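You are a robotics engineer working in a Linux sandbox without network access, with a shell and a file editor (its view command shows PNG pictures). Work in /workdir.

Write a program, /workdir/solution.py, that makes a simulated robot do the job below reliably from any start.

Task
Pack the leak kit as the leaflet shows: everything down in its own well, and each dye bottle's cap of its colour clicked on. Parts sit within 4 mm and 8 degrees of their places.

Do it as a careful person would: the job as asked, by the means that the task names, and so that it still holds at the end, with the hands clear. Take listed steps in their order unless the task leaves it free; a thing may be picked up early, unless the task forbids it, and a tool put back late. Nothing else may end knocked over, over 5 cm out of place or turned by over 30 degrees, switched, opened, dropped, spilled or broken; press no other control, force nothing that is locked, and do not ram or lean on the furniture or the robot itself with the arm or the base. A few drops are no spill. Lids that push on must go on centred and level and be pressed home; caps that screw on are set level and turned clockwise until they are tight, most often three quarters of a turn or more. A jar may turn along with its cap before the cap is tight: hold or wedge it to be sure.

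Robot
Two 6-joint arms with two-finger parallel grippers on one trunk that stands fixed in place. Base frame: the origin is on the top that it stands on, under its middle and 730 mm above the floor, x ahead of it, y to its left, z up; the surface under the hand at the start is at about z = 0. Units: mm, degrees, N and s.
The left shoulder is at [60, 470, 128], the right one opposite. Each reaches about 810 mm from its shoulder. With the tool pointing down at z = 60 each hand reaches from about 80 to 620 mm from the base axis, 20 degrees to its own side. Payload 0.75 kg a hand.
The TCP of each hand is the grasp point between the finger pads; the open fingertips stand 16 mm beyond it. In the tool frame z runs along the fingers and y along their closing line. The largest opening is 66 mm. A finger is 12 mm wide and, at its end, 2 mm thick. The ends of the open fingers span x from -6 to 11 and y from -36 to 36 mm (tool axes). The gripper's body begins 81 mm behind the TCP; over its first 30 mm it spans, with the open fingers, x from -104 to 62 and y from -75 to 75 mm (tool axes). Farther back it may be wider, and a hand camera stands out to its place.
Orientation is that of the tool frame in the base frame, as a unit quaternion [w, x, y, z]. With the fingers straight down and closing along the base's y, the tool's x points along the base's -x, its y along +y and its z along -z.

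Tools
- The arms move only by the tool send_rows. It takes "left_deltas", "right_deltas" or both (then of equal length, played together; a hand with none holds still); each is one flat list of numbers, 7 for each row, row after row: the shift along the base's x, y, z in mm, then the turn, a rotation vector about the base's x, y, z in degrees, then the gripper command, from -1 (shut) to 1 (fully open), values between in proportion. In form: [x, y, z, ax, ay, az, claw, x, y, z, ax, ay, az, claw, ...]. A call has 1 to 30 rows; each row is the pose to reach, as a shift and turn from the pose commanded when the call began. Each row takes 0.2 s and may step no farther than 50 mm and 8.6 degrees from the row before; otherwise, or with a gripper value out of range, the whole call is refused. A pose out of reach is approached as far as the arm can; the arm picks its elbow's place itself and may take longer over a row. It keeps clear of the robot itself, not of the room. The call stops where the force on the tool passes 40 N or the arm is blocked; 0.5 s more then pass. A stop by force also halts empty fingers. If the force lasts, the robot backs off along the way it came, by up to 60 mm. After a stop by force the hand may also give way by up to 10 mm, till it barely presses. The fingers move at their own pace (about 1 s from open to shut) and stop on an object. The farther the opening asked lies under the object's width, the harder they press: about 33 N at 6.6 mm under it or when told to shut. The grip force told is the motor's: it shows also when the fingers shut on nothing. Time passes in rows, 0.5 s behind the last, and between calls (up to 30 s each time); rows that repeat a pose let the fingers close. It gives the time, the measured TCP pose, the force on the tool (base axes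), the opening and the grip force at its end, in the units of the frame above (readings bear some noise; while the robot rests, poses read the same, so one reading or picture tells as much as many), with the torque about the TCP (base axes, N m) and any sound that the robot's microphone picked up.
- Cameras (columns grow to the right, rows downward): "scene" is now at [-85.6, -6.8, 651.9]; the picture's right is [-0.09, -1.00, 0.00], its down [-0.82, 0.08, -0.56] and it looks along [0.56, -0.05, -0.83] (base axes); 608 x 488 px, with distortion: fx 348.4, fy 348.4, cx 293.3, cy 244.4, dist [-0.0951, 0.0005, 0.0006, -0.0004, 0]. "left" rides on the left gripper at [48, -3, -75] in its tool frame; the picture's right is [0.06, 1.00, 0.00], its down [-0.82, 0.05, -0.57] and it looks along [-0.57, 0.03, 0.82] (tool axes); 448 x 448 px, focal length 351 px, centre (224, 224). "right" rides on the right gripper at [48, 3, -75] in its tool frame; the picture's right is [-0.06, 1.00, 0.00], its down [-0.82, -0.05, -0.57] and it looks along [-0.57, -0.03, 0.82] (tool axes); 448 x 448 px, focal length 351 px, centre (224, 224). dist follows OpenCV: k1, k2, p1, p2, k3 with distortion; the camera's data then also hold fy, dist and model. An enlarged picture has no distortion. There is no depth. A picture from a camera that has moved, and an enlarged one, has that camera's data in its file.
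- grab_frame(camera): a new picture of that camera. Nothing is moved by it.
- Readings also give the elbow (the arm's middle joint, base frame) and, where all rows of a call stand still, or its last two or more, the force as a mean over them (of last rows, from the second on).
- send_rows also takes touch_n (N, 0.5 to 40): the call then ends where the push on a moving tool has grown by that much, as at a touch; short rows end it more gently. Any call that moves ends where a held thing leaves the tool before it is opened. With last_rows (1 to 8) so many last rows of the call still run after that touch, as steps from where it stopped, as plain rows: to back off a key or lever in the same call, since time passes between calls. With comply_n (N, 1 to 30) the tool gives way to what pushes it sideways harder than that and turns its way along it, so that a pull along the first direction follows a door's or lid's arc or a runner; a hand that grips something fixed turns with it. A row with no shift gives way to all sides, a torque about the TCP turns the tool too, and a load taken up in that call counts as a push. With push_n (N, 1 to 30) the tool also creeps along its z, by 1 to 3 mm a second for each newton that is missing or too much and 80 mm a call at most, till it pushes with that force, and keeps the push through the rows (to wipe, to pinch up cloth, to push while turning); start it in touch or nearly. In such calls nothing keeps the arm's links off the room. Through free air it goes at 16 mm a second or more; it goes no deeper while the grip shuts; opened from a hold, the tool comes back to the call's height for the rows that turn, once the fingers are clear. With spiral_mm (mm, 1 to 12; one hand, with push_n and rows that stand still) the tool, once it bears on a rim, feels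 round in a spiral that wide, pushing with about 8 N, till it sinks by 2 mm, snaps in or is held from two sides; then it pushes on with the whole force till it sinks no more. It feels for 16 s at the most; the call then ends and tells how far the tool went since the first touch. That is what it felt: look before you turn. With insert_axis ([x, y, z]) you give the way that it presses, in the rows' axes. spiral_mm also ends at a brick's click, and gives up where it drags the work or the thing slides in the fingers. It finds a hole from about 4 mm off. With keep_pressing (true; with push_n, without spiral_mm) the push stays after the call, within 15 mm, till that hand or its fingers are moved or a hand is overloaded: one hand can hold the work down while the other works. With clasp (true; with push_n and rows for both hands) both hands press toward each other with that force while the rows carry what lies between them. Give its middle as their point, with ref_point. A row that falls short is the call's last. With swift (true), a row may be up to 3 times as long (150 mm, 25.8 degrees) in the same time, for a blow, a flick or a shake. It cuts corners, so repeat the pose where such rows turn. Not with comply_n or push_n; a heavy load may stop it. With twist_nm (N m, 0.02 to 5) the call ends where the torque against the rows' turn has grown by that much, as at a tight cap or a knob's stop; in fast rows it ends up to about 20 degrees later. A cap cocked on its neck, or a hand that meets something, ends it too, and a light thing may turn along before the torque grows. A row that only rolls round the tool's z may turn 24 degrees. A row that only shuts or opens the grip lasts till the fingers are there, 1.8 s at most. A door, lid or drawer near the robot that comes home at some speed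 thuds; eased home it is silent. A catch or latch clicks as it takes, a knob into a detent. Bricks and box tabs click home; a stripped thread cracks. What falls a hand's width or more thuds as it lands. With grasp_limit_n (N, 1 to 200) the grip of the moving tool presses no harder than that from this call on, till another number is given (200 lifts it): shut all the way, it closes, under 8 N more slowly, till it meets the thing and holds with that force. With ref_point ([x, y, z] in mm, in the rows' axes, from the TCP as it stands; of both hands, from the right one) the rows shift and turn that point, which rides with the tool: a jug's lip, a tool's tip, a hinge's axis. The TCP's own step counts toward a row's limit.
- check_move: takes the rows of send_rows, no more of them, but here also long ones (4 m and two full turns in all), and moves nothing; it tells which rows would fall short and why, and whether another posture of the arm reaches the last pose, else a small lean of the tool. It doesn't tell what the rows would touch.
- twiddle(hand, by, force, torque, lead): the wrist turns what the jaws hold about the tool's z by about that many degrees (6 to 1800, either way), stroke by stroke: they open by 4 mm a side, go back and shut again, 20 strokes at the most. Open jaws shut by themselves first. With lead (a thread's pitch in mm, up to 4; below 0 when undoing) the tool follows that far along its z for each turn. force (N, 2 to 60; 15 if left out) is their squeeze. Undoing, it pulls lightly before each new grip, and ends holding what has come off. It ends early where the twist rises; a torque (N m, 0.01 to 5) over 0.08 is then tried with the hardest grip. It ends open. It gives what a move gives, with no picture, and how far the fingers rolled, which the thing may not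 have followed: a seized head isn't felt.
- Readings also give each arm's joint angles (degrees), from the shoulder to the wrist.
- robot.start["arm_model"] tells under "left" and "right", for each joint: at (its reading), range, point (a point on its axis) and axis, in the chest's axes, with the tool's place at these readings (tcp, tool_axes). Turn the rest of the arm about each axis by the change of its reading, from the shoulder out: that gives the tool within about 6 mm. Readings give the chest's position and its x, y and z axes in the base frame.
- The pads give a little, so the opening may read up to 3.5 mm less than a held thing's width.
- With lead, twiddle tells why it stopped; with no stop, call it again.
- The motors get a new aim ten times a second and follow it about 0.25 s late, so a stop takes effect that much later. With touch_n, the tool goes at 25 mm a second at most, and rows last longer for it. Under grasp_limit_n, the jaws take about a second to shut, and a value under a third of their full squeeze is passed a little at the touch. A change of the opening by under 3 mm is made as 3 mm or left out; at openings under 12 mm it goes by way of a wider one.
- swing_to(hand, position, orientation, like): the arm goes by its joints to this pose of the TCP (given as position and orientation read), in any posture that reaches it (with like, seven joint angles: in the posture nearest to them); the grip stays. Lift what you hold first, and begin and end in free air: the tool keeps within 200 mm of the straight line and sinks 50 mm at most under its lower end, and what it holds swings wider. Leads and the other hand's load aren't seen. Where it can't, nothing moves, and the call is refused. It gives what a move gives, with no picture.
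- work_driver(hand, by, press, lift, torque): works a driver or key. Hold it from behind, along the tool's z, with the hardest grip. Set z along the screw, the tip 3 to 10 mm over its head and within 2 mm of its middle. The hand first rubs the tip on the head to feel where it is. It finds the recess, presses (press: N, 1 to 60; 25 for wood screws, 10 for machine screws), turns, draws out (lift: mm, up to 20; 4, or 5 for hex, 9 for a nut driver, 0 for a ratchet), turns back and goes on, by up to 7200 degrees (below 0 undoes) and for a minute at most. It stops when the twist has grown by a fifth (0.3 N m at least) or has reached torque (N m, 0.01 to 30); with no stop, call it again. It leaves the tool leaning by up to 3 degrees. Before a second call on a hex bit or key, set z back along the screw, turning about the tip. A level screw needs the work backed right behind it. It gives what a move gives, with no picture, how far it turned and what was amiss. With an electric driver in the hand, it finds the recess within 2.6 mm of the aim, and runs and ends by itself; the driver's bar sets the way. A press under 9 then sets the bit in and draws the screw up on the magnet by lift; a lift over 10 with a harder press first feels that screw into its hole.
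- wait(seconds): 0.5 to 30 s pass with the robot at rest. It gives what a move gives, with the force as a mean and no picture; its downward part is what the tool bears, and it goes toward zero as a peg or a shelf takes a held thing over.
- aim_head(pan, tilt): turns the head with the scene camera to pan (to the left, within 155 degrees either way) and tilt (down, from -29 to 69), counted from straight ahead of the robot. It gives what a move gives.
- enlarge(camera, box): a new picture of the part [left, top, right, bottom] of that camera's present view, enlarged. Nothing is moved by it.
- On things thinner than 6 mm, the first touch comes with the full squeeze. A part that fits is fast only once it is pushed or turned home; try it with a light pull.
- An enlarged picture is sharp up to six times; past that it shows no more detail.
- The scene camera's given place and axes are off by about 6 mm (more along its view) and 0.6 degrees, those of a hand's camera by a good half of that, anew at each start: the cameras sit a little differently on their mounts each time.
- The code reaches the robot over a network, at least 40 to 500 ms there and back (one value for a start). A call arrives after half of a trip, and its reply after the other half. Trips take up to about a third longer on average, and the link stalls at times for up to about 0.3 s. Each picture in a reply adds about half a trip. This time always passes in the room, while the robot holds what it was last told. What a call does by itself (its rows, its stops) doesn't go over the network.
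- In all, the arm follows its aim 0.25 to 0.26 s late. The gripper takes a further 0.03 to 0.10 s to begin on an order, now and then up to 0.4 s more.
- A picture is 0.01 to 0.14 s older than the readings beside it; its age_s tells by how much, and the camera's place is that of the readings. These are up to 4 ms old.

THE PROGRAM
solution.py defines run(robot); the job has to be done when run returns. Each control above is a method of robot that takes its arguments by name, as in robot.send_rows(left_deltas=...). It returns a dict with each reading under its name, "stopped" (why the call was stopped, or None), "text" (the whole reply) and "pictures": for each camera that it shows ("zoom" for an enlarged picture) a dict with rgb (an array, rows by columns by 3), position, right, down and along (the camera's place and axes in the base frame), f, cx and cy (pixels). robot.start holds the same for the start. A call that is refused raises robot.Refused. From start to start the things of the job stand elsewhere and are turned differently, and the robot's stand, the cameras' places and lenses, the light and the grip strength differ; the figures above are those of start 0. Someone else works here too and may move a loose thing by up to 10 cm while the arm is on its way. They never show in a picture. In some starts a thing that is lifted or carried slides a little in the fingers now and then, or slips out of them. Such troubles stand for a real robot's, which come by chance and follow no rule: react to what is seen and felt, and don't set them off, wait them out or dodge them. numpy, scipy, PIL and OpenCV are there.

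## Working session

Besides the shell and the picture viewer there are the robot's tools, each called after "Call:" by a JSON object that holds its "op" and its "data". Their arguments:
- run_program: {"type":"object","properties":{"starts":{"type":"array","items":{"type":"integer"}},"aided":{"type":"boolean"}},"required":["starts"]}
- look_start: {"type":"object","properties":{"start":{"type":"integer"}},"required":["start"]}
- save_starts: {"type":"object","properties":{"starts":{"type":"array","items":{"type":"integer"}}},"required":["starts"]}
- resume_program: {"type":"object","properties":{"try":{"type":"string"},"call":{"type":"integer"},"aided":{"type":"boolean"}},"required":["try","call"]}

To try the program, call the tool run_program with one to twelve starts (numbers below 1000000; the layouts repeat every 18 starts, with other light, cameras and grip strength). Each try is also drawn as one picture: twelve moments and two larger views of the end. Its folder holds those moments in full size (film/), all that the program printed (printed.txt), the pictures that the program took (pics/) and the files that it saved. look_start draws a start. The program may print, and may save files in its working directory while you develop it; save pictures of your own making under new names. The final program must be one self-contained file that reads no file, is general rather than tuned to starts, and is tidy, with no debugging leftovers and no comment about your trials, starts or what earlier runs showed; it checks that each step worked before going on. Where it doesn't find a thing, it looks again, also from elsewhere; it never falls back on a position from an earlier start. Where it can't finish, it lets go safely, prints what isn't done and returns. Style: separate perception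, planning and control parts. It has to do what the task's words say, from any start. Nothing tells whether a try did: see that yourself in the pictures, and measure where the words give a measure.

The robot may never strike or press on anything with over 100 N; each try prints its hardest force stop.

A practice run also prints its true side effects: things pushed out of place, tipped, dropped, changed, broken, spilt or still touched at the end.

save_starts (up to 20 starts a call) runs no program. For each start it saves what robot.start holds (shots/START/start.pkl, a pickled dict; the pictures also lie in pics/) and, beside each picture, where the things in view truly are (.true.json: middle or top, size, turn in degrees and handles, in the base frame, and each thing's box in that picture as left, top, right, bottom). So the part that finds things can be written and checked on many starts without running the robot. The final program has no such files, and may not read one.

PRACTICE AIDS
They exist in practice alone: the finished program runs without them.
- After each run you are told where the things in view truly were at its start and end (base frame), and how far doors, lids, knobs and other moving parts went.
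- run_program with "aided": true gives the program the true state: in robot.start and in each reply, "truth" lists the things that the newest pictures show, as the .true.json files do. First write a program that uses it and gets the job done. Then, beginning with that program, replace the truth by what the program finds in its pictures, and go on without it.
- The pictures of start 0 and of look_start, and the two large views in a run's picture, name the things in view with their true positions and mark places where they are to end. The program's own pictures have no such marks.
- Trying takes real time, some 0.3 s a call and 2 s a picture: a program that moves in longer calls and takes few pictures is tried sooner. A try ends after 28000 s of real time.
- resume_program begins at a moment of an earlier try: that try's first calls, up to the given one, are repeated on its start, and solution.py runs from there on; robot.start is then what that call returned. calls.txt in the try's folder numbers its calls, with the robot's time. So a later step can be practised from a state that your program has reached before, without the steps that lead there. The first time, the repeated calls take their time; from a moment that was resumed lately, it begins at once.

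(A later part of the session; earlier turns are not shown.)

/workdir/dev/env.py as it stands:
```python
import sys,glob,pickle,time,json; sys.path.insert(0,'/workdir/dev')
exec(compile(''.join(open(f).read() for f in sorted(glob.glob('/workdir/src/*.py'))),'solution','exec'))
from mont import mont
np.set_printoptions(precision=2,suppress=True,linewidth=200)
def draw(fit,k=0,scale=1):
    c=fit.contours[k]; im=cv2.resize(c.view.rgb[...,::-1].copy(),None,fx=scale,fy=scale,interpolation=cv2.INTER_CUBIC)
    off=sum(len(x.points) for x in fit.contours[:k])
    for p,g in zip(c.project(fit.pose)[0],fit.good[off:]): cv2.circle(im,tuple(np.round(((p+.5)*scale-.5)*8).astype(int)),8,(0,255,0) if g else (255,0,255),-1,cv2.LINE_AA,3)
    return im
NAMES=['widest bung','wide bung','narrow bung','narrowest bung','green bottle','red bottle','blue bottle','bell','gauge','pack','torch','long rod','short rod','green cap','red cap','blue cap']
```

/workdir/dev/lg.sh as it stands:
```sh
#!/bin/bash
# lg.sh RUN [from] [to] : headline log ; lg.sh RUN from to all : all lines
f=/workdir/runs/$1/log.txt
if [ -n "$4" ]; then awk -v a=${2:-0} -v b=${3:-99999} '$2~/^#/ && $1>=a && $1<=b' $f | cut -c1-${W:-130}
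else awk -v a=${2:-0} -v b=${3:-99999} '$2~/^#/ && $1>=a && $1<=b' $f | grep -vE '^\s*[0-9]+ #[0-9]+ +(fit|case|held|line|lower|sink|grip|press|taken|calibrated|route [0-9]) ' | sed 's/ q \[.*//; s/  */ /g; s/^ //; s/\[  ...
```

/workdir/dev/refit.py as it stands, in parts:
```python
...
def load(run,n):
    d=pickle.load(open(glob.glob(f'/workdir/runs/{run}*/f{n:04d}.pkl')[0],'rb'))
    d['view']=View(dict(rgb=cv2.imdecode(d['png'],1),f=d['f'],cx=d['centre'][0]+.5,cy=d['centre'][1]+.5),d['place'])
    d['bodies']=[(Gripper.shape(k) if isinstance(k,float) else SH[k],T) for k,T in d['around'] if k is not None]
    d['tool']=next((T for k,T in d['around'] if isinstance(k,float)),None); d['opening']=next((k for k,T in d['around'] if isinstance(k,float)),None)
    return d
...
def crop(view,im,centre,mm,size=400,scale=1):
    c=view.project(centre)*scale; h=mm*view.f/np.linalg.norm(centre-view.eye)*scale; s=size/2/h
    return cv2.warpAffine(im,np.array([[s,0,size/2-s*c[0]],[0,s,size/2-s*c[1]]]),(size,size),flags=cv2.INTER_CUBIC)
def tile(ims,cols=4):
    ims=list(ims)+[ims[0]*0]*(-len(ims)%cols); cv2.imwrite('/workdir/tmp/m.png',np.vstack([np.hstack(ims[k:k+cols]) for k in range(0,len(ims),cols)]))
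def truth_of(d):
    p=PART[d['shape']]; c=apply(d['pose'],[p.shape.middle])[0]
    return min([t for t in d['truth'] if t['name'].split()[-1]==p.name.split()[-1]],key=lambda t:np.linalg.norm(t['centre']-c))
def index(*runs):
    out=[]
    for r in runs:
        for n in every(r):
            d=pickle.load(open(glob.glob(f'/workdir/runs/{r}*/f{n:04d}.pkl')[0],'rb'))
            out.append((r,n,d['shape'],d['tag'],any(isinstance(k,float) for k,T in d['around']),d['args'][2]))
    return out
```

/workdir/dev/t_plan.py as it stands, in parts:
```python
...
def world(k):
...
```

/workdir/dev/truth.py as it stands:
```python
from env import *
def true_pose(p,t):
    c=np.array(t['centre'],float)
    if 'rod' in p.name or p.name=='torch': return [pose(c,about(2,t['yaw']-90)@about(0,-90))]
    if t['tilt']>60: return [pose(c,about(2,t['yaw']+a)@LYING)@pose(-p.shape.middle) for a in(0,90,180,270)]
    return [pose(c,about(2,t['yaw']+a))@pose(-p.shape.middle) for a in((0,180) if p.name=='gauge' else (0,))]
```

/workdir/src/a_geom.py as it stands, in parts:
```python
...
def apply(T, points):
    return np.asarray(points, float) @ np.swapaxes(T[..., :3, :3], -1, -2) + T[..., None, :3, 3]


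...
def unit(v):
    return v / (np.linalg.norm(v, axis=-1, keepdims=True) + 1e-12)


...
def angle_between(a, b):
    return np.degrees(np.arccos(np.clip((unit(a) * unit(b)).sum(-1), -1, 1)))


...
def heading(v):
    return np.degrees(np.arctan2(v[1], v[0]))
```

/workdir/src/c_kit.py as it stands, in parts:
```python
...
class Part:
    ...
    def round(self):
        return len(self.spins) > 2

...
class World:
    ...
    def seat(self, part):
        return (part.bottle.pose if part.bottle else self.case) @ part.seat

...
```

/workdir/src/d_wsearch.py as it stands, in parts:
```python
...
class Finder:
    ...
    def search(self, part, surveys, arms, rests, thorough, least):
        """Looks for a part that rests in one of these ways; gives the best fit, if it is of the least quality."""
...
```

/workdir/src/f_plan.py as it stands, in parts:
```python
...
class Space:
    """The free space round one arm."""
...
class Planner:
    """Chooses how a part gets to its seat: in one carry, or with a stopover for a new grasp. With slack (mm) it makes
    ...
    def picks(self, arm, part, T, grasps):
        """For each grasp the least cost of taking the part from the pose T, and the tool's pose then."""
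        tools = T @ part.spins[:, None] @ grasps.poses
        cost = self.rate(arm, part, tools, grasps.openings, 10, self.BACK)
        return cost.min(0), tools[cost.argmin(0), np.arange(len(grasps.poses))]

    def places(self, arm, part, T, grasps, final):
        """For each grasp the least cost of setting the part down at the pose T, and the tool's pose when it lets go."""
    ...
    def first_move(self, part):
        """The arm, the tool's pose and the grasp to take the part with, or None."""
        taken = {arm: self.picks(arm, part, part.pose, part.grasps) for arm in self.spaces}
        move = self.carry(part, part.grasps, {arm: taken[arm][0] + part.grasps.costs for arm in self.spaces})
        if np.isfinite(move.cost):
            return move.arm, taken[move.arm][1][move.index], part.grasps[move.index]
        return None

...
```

```bash
cd /workdir && cat > dev/v.py <<'E'
from t_plan import *
W,arms=world(0); P=Planner(W,{h:Space(W,a.kin) for h,a in arms.items()})
p=W.parts[11]; print(p.name,p.pose,len(p.grasps.poses))
for q in W.parts[:11]: q.pose=W.seat(q)
for h in arms:
    c=P.picks(h,p,p.pose,p.grasps)[0]; l=P.places(h,p,W.seat(p),p.grasps,True)[0]
    print(h,np.round(angle_between(p.grasps.poses[:,:3,2],-Z)).astype(int)); print(c.round(1)); print(l.round(1))
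print(P.first_move(p))
E
cd dev; timeout 200 python3 v.py
```

```text
red bottle [[  -0.     -1.     -0.05  247.89]
 [   0.     -0.05    1.   -392.1 ]
 [  -1.      0.      0.     14.2 ]
 [   0.      0.      0.      1.  ]] 29
left [140 130 120 110 100  90  80  70  60  50  40  30  20  10   0  10  20  30  40  50  60  70  80  90 100 110 120 130 140]
[inf inf inf inf inf inf inf inf inf inf inf inf inf inf inf inf inf inf inf inf inf inf inf inf inf inf inf inf inf]
[inf inf inf inf inf inf inf inf inf inf inf inf inf inf inf inf inf inf inf inf inf inf inf inf inf inf inf inf inf]
right [140 130 120 110 100  90  80  70  60  50  40  30  20  10   0  10  20  30  40  50  60  70  80  90 100 110 120 130 140]
[inf inf inf inf 3.5 2.3 2.  inf inf inf inf inf inf inf inf inf inf inf inf inf 2.8 2.2 2.1 2.4 3.6 inf inf inf inf]
[ inf  inf  inf  inf  inf  inf  inf 13.9  8.7  4.4  2.8  1.5  0.7  0.3  0.2  0.3  0.5  0.9  1.3  1.8  4.6  inf  inf  inf  inf  inf  inf  inf  inf]
('right', array([[  -0.05,    1.  ,    0.03,  245.74],
       [   0.86,    0.05,   -0.5 , -351.07],
       [  -0.5 ,    0.  ,   -0.87,   21.08],
       [   0.  ,    0.  ,    0.  ,    1.  ]]), <env.Grasps object at 0x7fb96dd0ec80>)
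```

```bash
cd /workdir && W=110 dev/lg.sh 021_start0 163 190 all | grep -v TAKE; W=110 dev/lg.sh 021_start10 412 430 all| grep -v TAKE; cat > dev/v.py <<'E'
from refit import *
ims=[]
def add(run,ns):
    for n in ns:
        d=load(run,n); im=cv2.imread(f'/workdir/runs/{run}/d{n:04d}.jpg'); c=apply(d['pose'],[12*Z])[0]
        ims.append(np.vstack([crop(d['view'],d['view'].rgb[...,::-1].copy(),c,26,200),crop(d['view'],im,c,26,200)]))
import re
def fits(run,a,b): return [int(re.search(r' d(\d+) ',l)[1]) for l in open(f'/workdir/runs/{run}/log.txt') if ' fit ' in l and a<=int(l.split()[0])<=b]
add('021_start7',[45,50,52,55]); A=fits('021_start0',163,230); add('021_start0',A[:8]); B=fits('021_start10',412,440); add('021_start10',B[:4]); print(A,B)
tile(ims,8)
E
cd dev; timeout 100 python3 v.py
```

```text
 172 #111    fit blue cap d43 q0.87/71 [  -4.3    1.     0.2    0.2    2.3 -178.7]
 172 #111   taken False TRUE [ 2.9 -0.7  0.1] tilt 90 yaw -179.0
 180 #115    fit blue cap d44 q0.84/97 [   3.4   -0.1    0.4   -1.4  140.5 -112.4]
 180 #115   taken False TRUE [-0.4 -0.6 -0.3] tilt 90 yaw -179.0
 180 #115    plan blue cap False 0.01
 189 #119    fit blue cap d45 q0.86/74 [ -3.3  -0.   -0.   -0.3  -2.4 179.2]
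 189 #119   taken False TRUE [ 2.9 -0.6 -0.3] tilt 90 yaw -179.0
 189 #119 SETBACK the pose of the blue cap is in doubt
 417 #331    fit red cap d112 q0.86/99 [  -3.2   -3.8    0.5  -32.     7.3 -176. ]
 417 #331   taken False TRUE [ 5.8  0.9 -0.1] tilt 90 yaw 70.0
 426 #335    fit red cap d113 q0.96/100 [  1.7   4.8   0.5 150.8 -47.5 -85.4]
 426 #335   taken False TRUE [ 4.1 -3.9 -0.6] tilt 90 yaw 70.0
[43, 44, 45, 46, 47, 48, 49, 50, 51, 52] [112, 113, 114, 115]
```

View /workdir/tmp/m.png

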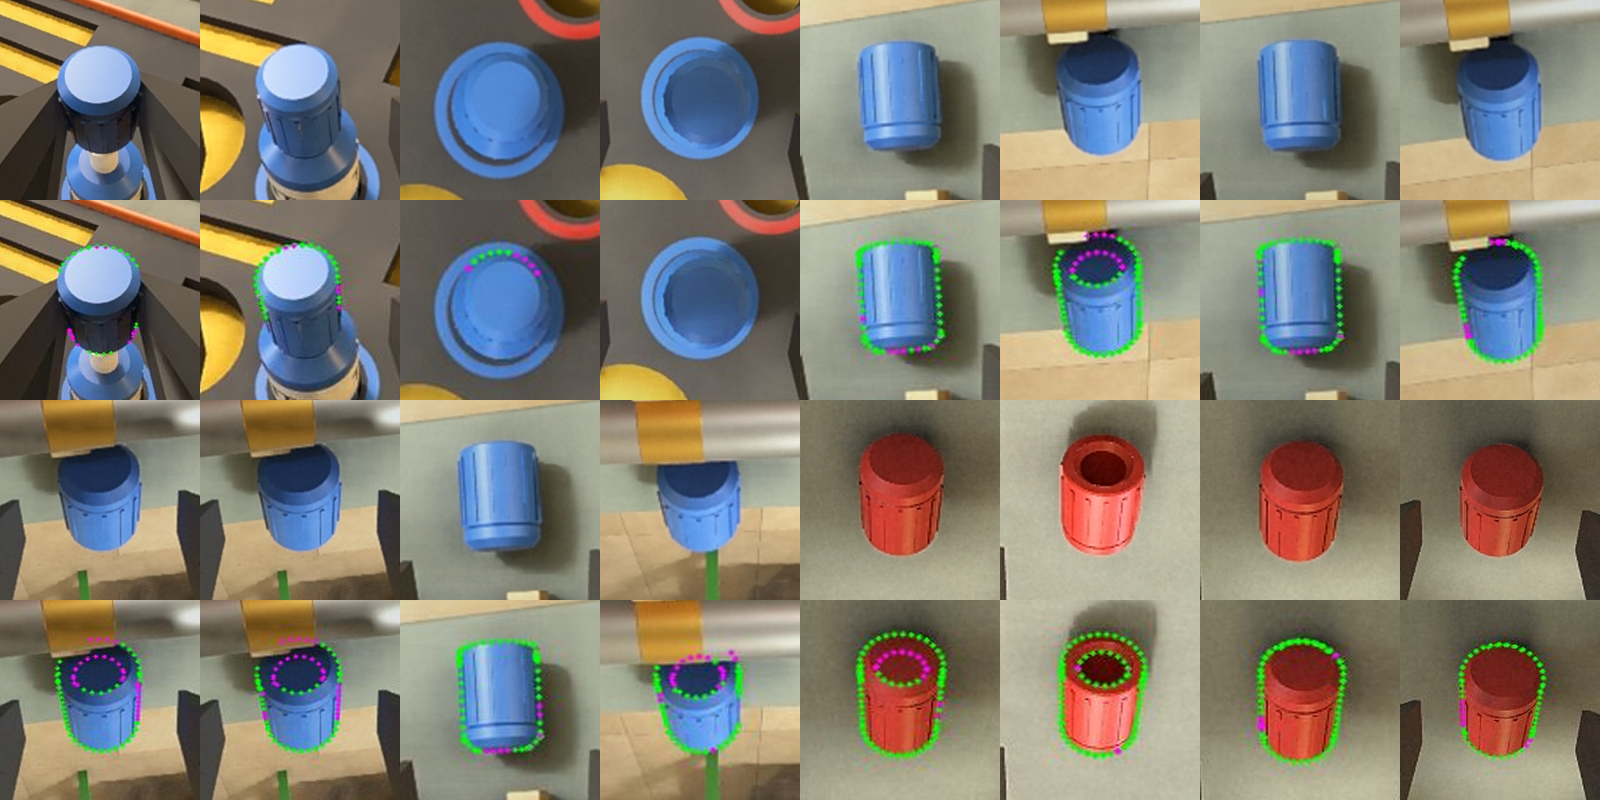

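```bash
cd /workdir && cat > dev/v.py <<'E'
from refit import *
rows=[]
for run in ['021_start%d'%k for k in (0,2,4,7,10,13)]:
    for r,n,sh,tag,hand,reach in index(run):
        if isinstance(sh,str) and sh.endswith('cap'):
            d=load(r,n); t=truth_of(d); c=apply(d['pose'],[12*Z])[0]
            if t['tilt']<60 or np.linalg.norm(t['centre']-c)>15: continue
            ray=unit(c-d['view'].eye); ax=d['pose'][:3,2]
            rows.append((r,n,sh,tag,hand,round((heading(ax)-t['yaw']+180)%360-180),round(float(ray@ax),2),round(d['view'].f/np.linalg.norm(c-d['view'].eye),1)))
pickle.dump(rows,open('/workdir/tmp/caps.pkl','wb')); print(len(rows))
import collections; print(collections.Counter((x[4],int(round(x[5]/45)*45)) for x in rows))
big=sorted([x for x in rows if x[4] and x[3]!='held'],key=lambda x:(-round(x[7]*2),abs(x[6])))
pick=sorted(big[:24],key=lambda x:abs(x[6])); pick=pick[:6]+pick[-6:]; ims=[]
for x in pick:
    d=load(x[0],x[1]); im=crop(d['view'],d['view'].rgb[...,::-1].copy(),apply(d['pose'],[12*Z])[0],17,266); cv2.putText(im,'%d %.2f'%(x[5],x[6]),(3,14),0,.5,(255,255,255),1); ims.append(im)
tile(ims,6)
E
cd dev; timeout 300 python3 v.py
```

```text
131
Counter({(True, -90): 40, (True, 90): 28, (True, 0): 25, (False, 0): 9, (True, 180): 7, (True, -45): 6, (True, 135): 4, (False, 90): 3, (False, -45): 3, (True, 45): 2, (True, -180): 2, (False, 180): 1, (False, -90): 1})
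```

View /workdir/tmp/m.png

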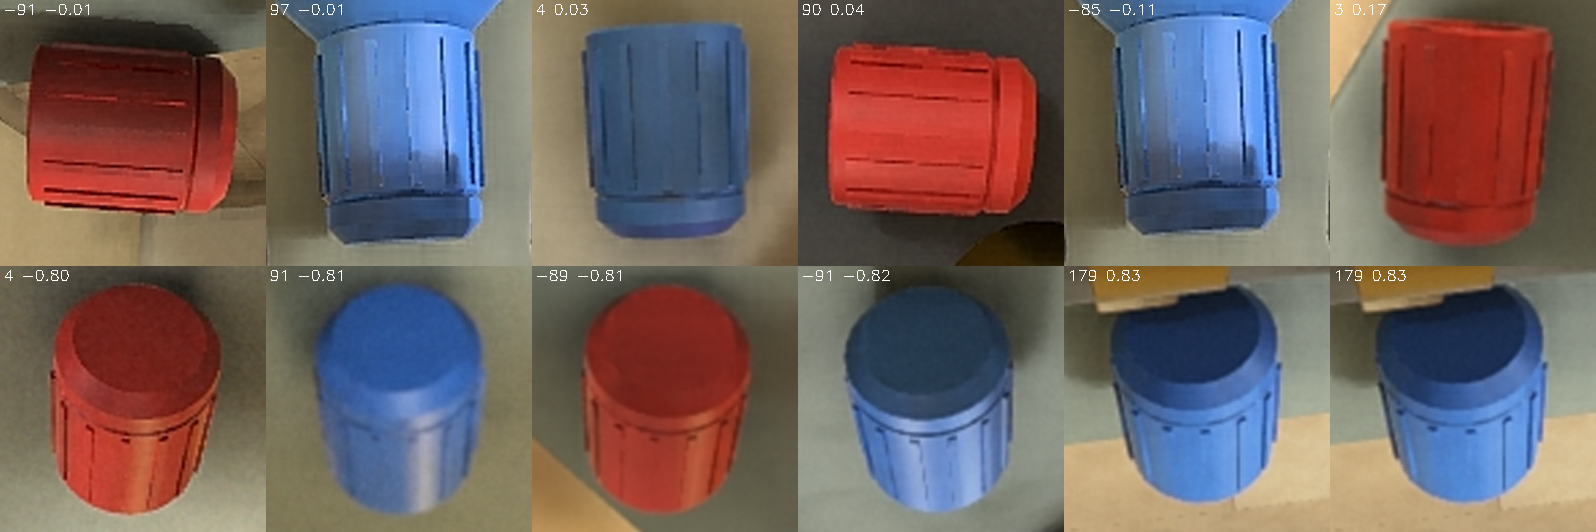

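```bash
cd /workdir && sed -n 1,60p src/b_solids.py | grep -n -i "bore\|PAINTS" ; grep -n "^def \|^class " src/a_geom.py src/b_solids.py; sed -n '/^def circle/,/^$/p;/^def lathe/,/^$/p;/^def cast/,/^    return/p' src/a_geom.py src/b_solids.py; sed -n '/^PAINTS/,/^PAINT =/p' src/b_solids.py
```

```text
7:PAINTS = {
14:    'red': (185, 52, 40), 'red ring': (205, 90, 77), 'red bore': (55, 7, 4),
15:    'green': (70, 132, 40), 'green ring': (119, 195, 84), 'green bore': (15, 45, 6),
16:    'blue': (62, 96, 148), 'blue ring': (85, 122, 178), 'blue bore': (12, 24, 48)}
17:PAINT = {name: k for k, name in enumerate(PAINTS)}
src/a_geom.py:16:def rot(vector):
src/a_geom.py:20:def about(axis, degrees):
src/a_geom.py:31:def rotvec(matrix):
src/a_geom.py:35:def pose(position=(0, 0, 0), turn=np.eye(3)):
src/a_geom.py:42:def inverse(T):
src/a_geom.py:47:def apply(T, points):
src/a_geom.py:51:def shifted(T, shift):
src/a_geom.py:55:def turned(T, turn, about):
src/a_geom.py:60:def spin(axis, degrees):
src/a_geom.py:64:def twist(six):
src/a_geom.py:68:def difference(A, B):
src/a_geom.py:73:def grid(xs, ys):
src/a_geom.py:77:def unit(v):
src/a_geom.py:81:def wrap(angle, period=360):
src/a_geom.py:85:def angle_between(a, b):
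src/a_geom.py:89:def swing(a, b):
src/a_geom.py:94:def heading(v):
src/b_solids.py:20:def outline(corners, spacing, least=2):
src/b_solids.py:30:def circle(radius, z, spacing, centre=(0, 0)):
src/b_solids.py:36:def joined(curves):
src/b_solids.py:40:class Convex:
src/b_solids.py:67:class Prism(Convex):
src/b_solids.py:82:def block(xs, ys, zs, paint, place=np.eye(4), spacing=2.5):
src/b_solids.py:87:class Pebble(Convex):
src/b_solids.py:103:class Cone(Convex):
src/b_solids.py:134:class Cup(Cone):
src/b_solids.py:151:class Squashed:
src/b_solids.py:168:def lathe(profile, place=np.eye(4), spacing=2.):
src/b_solids.py:173:class Well:
src/b_solids.py:191:class Foam:
src/b_solids.py:235:class Shape:
src/b_solids.py:258:def cast(bodies, origin, rays):
def circle(radius, z, spacing, centre=(0, 0)):
    a = np.linspace(0, 2 * np.pi, max(16, int(2 * np.pi * radius / spacing)), endpoint=False)
    points = np.c_[centre[0] + radius * np.cos(a), centre[1] + radius * np.sin(a), np.full(len(a), z)]
    return points, np.c_[-np.sin(a), np.cos(a), 0 * a]

def lathe(profile, place=np.eye(4), spacing=2.):
    """A turned shape from (radius, height, paint) corners; the paint is that of the stretch below a corner."""
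    return [Cone(a[0], a[1], b[0], b[1], b[2], place, spacing) for a, b in zip(profile, profile[1:]) if b[1] > a[1]]

def cast(bodies, origin, rays):
    """For each ray the distance to the first of the (shape, pose) bodies that it meets, the paint, and which body."""
    depth = np.full(len(rays), np.inf)
    paint, which = np.full(len(rays), PAINT['unknown']), np.full(len(rays), -1)
    for k, (shape, T) in enumerate(bodies):
        start, ways = (origin - T[:3, 3]) @ T[:3, :3], rays @ T[:3, :3]
        to_middle = shape.middle - start
        near = np.flatnonzero(to_middle @ to_middle - (ways @ to_middle) ** 2 < shape.reach ** 2)
        for solid in shape.solids if len(near) else ():
            t, met = solid.hit(start, ways[near])
            first = t < depth[near]
            index = near[first]
            depth[index], paint[index], which[index] = t[first], met[first] if np.ndim(met) else met, k
    return depth, paint, which
PAINTS = {
    'yellow': (200, 155, 35), 'floor': (185, 145, 38), 'rubber': (38, 33, 26), 'steel': (150, 141, 122),
    'brass': (165, 120, 42), 'white': (215, 203, 178), 'grey': (135, 131, 122), 'purple': (105, 72, 116),
    'zinc': (88, 84, 68), 'dial': (238, 230, 198), 'orange': (175, 80, 32), 'foam': (87, 82, 76),
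    'wall': (36, 32, 25), 'mat': (145, 145, 122), 'table': (218, 176, 116), 'wood': (160, 125, 78),
    'stop': (100, 62, 34), 'card': (170, 160, 136), 'finger': (42, 38, 32), 'unknown': (177, 148, 106),
    'carton': (185, 172, 146),
    'red': (185, 52, 40), 'red ring': (205, 90, 77), 'red bore': (55, 7, 4),
    'green': (70, 132, 40), 'green ring': (119, 195, 84), 'green bore': (15, 45, 6),
    'blue': (62, 96, 148), 'blue ring': (85, 122, 178), 'blue bore': (12, 24, 48)}
PAINT = {name: k for k, name in enumerate(PAINTS)}
```

```bash
cd /workdir && wc -l src/*.py && ls dev && cat build.sh
```

```text
    95 src/a_geom.py
   271 src/b_solids.py
   300 src/c_kit.py
   214 src/d_vision.py
   283 src/d_wsearch.py
   112 src/e_kin.py
   237 src/f_plan.py
   214 src/g_arm.py
   304 src/h_hand.py
   136 src/i_job.py
  2166 total
armfit.py
ba.py
base.py
caseba.py
caseba2.py
casefit.py
clear0.py
e1.py
ed.py
env.py
fake.py
fr.py
fr2.py
hooks.py
lagfit.py
lg.sh
mont.py
p1.py
p2.py
p3.py
p4.py
plot.py
refit.py
scenedata.py
shapefit.py
shapes.py
show.py
t_cal.py
t_plan.py
t_scene.py
t_tones.py
truth.py
v.py
x1.py
x2.py
#!/bin/bash
# build.sh            -> clean solution.py ;  build.sh WATCHDOG_S [extra.py] -> dev build with hooks
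cd /workdir; cat src/*.py > solution.py
if [ -n "$1" ]; then cat dev/hooks.py >> solution.py; echo "_WATCH=$1" >> solution.py; [ -n "$2" ] && cat "$2" >> solution.py; fi
python3 -c "import runpy; runpy.run_path('/workdir/solution.py')" && echo built $(wc -l < solution.py)
```

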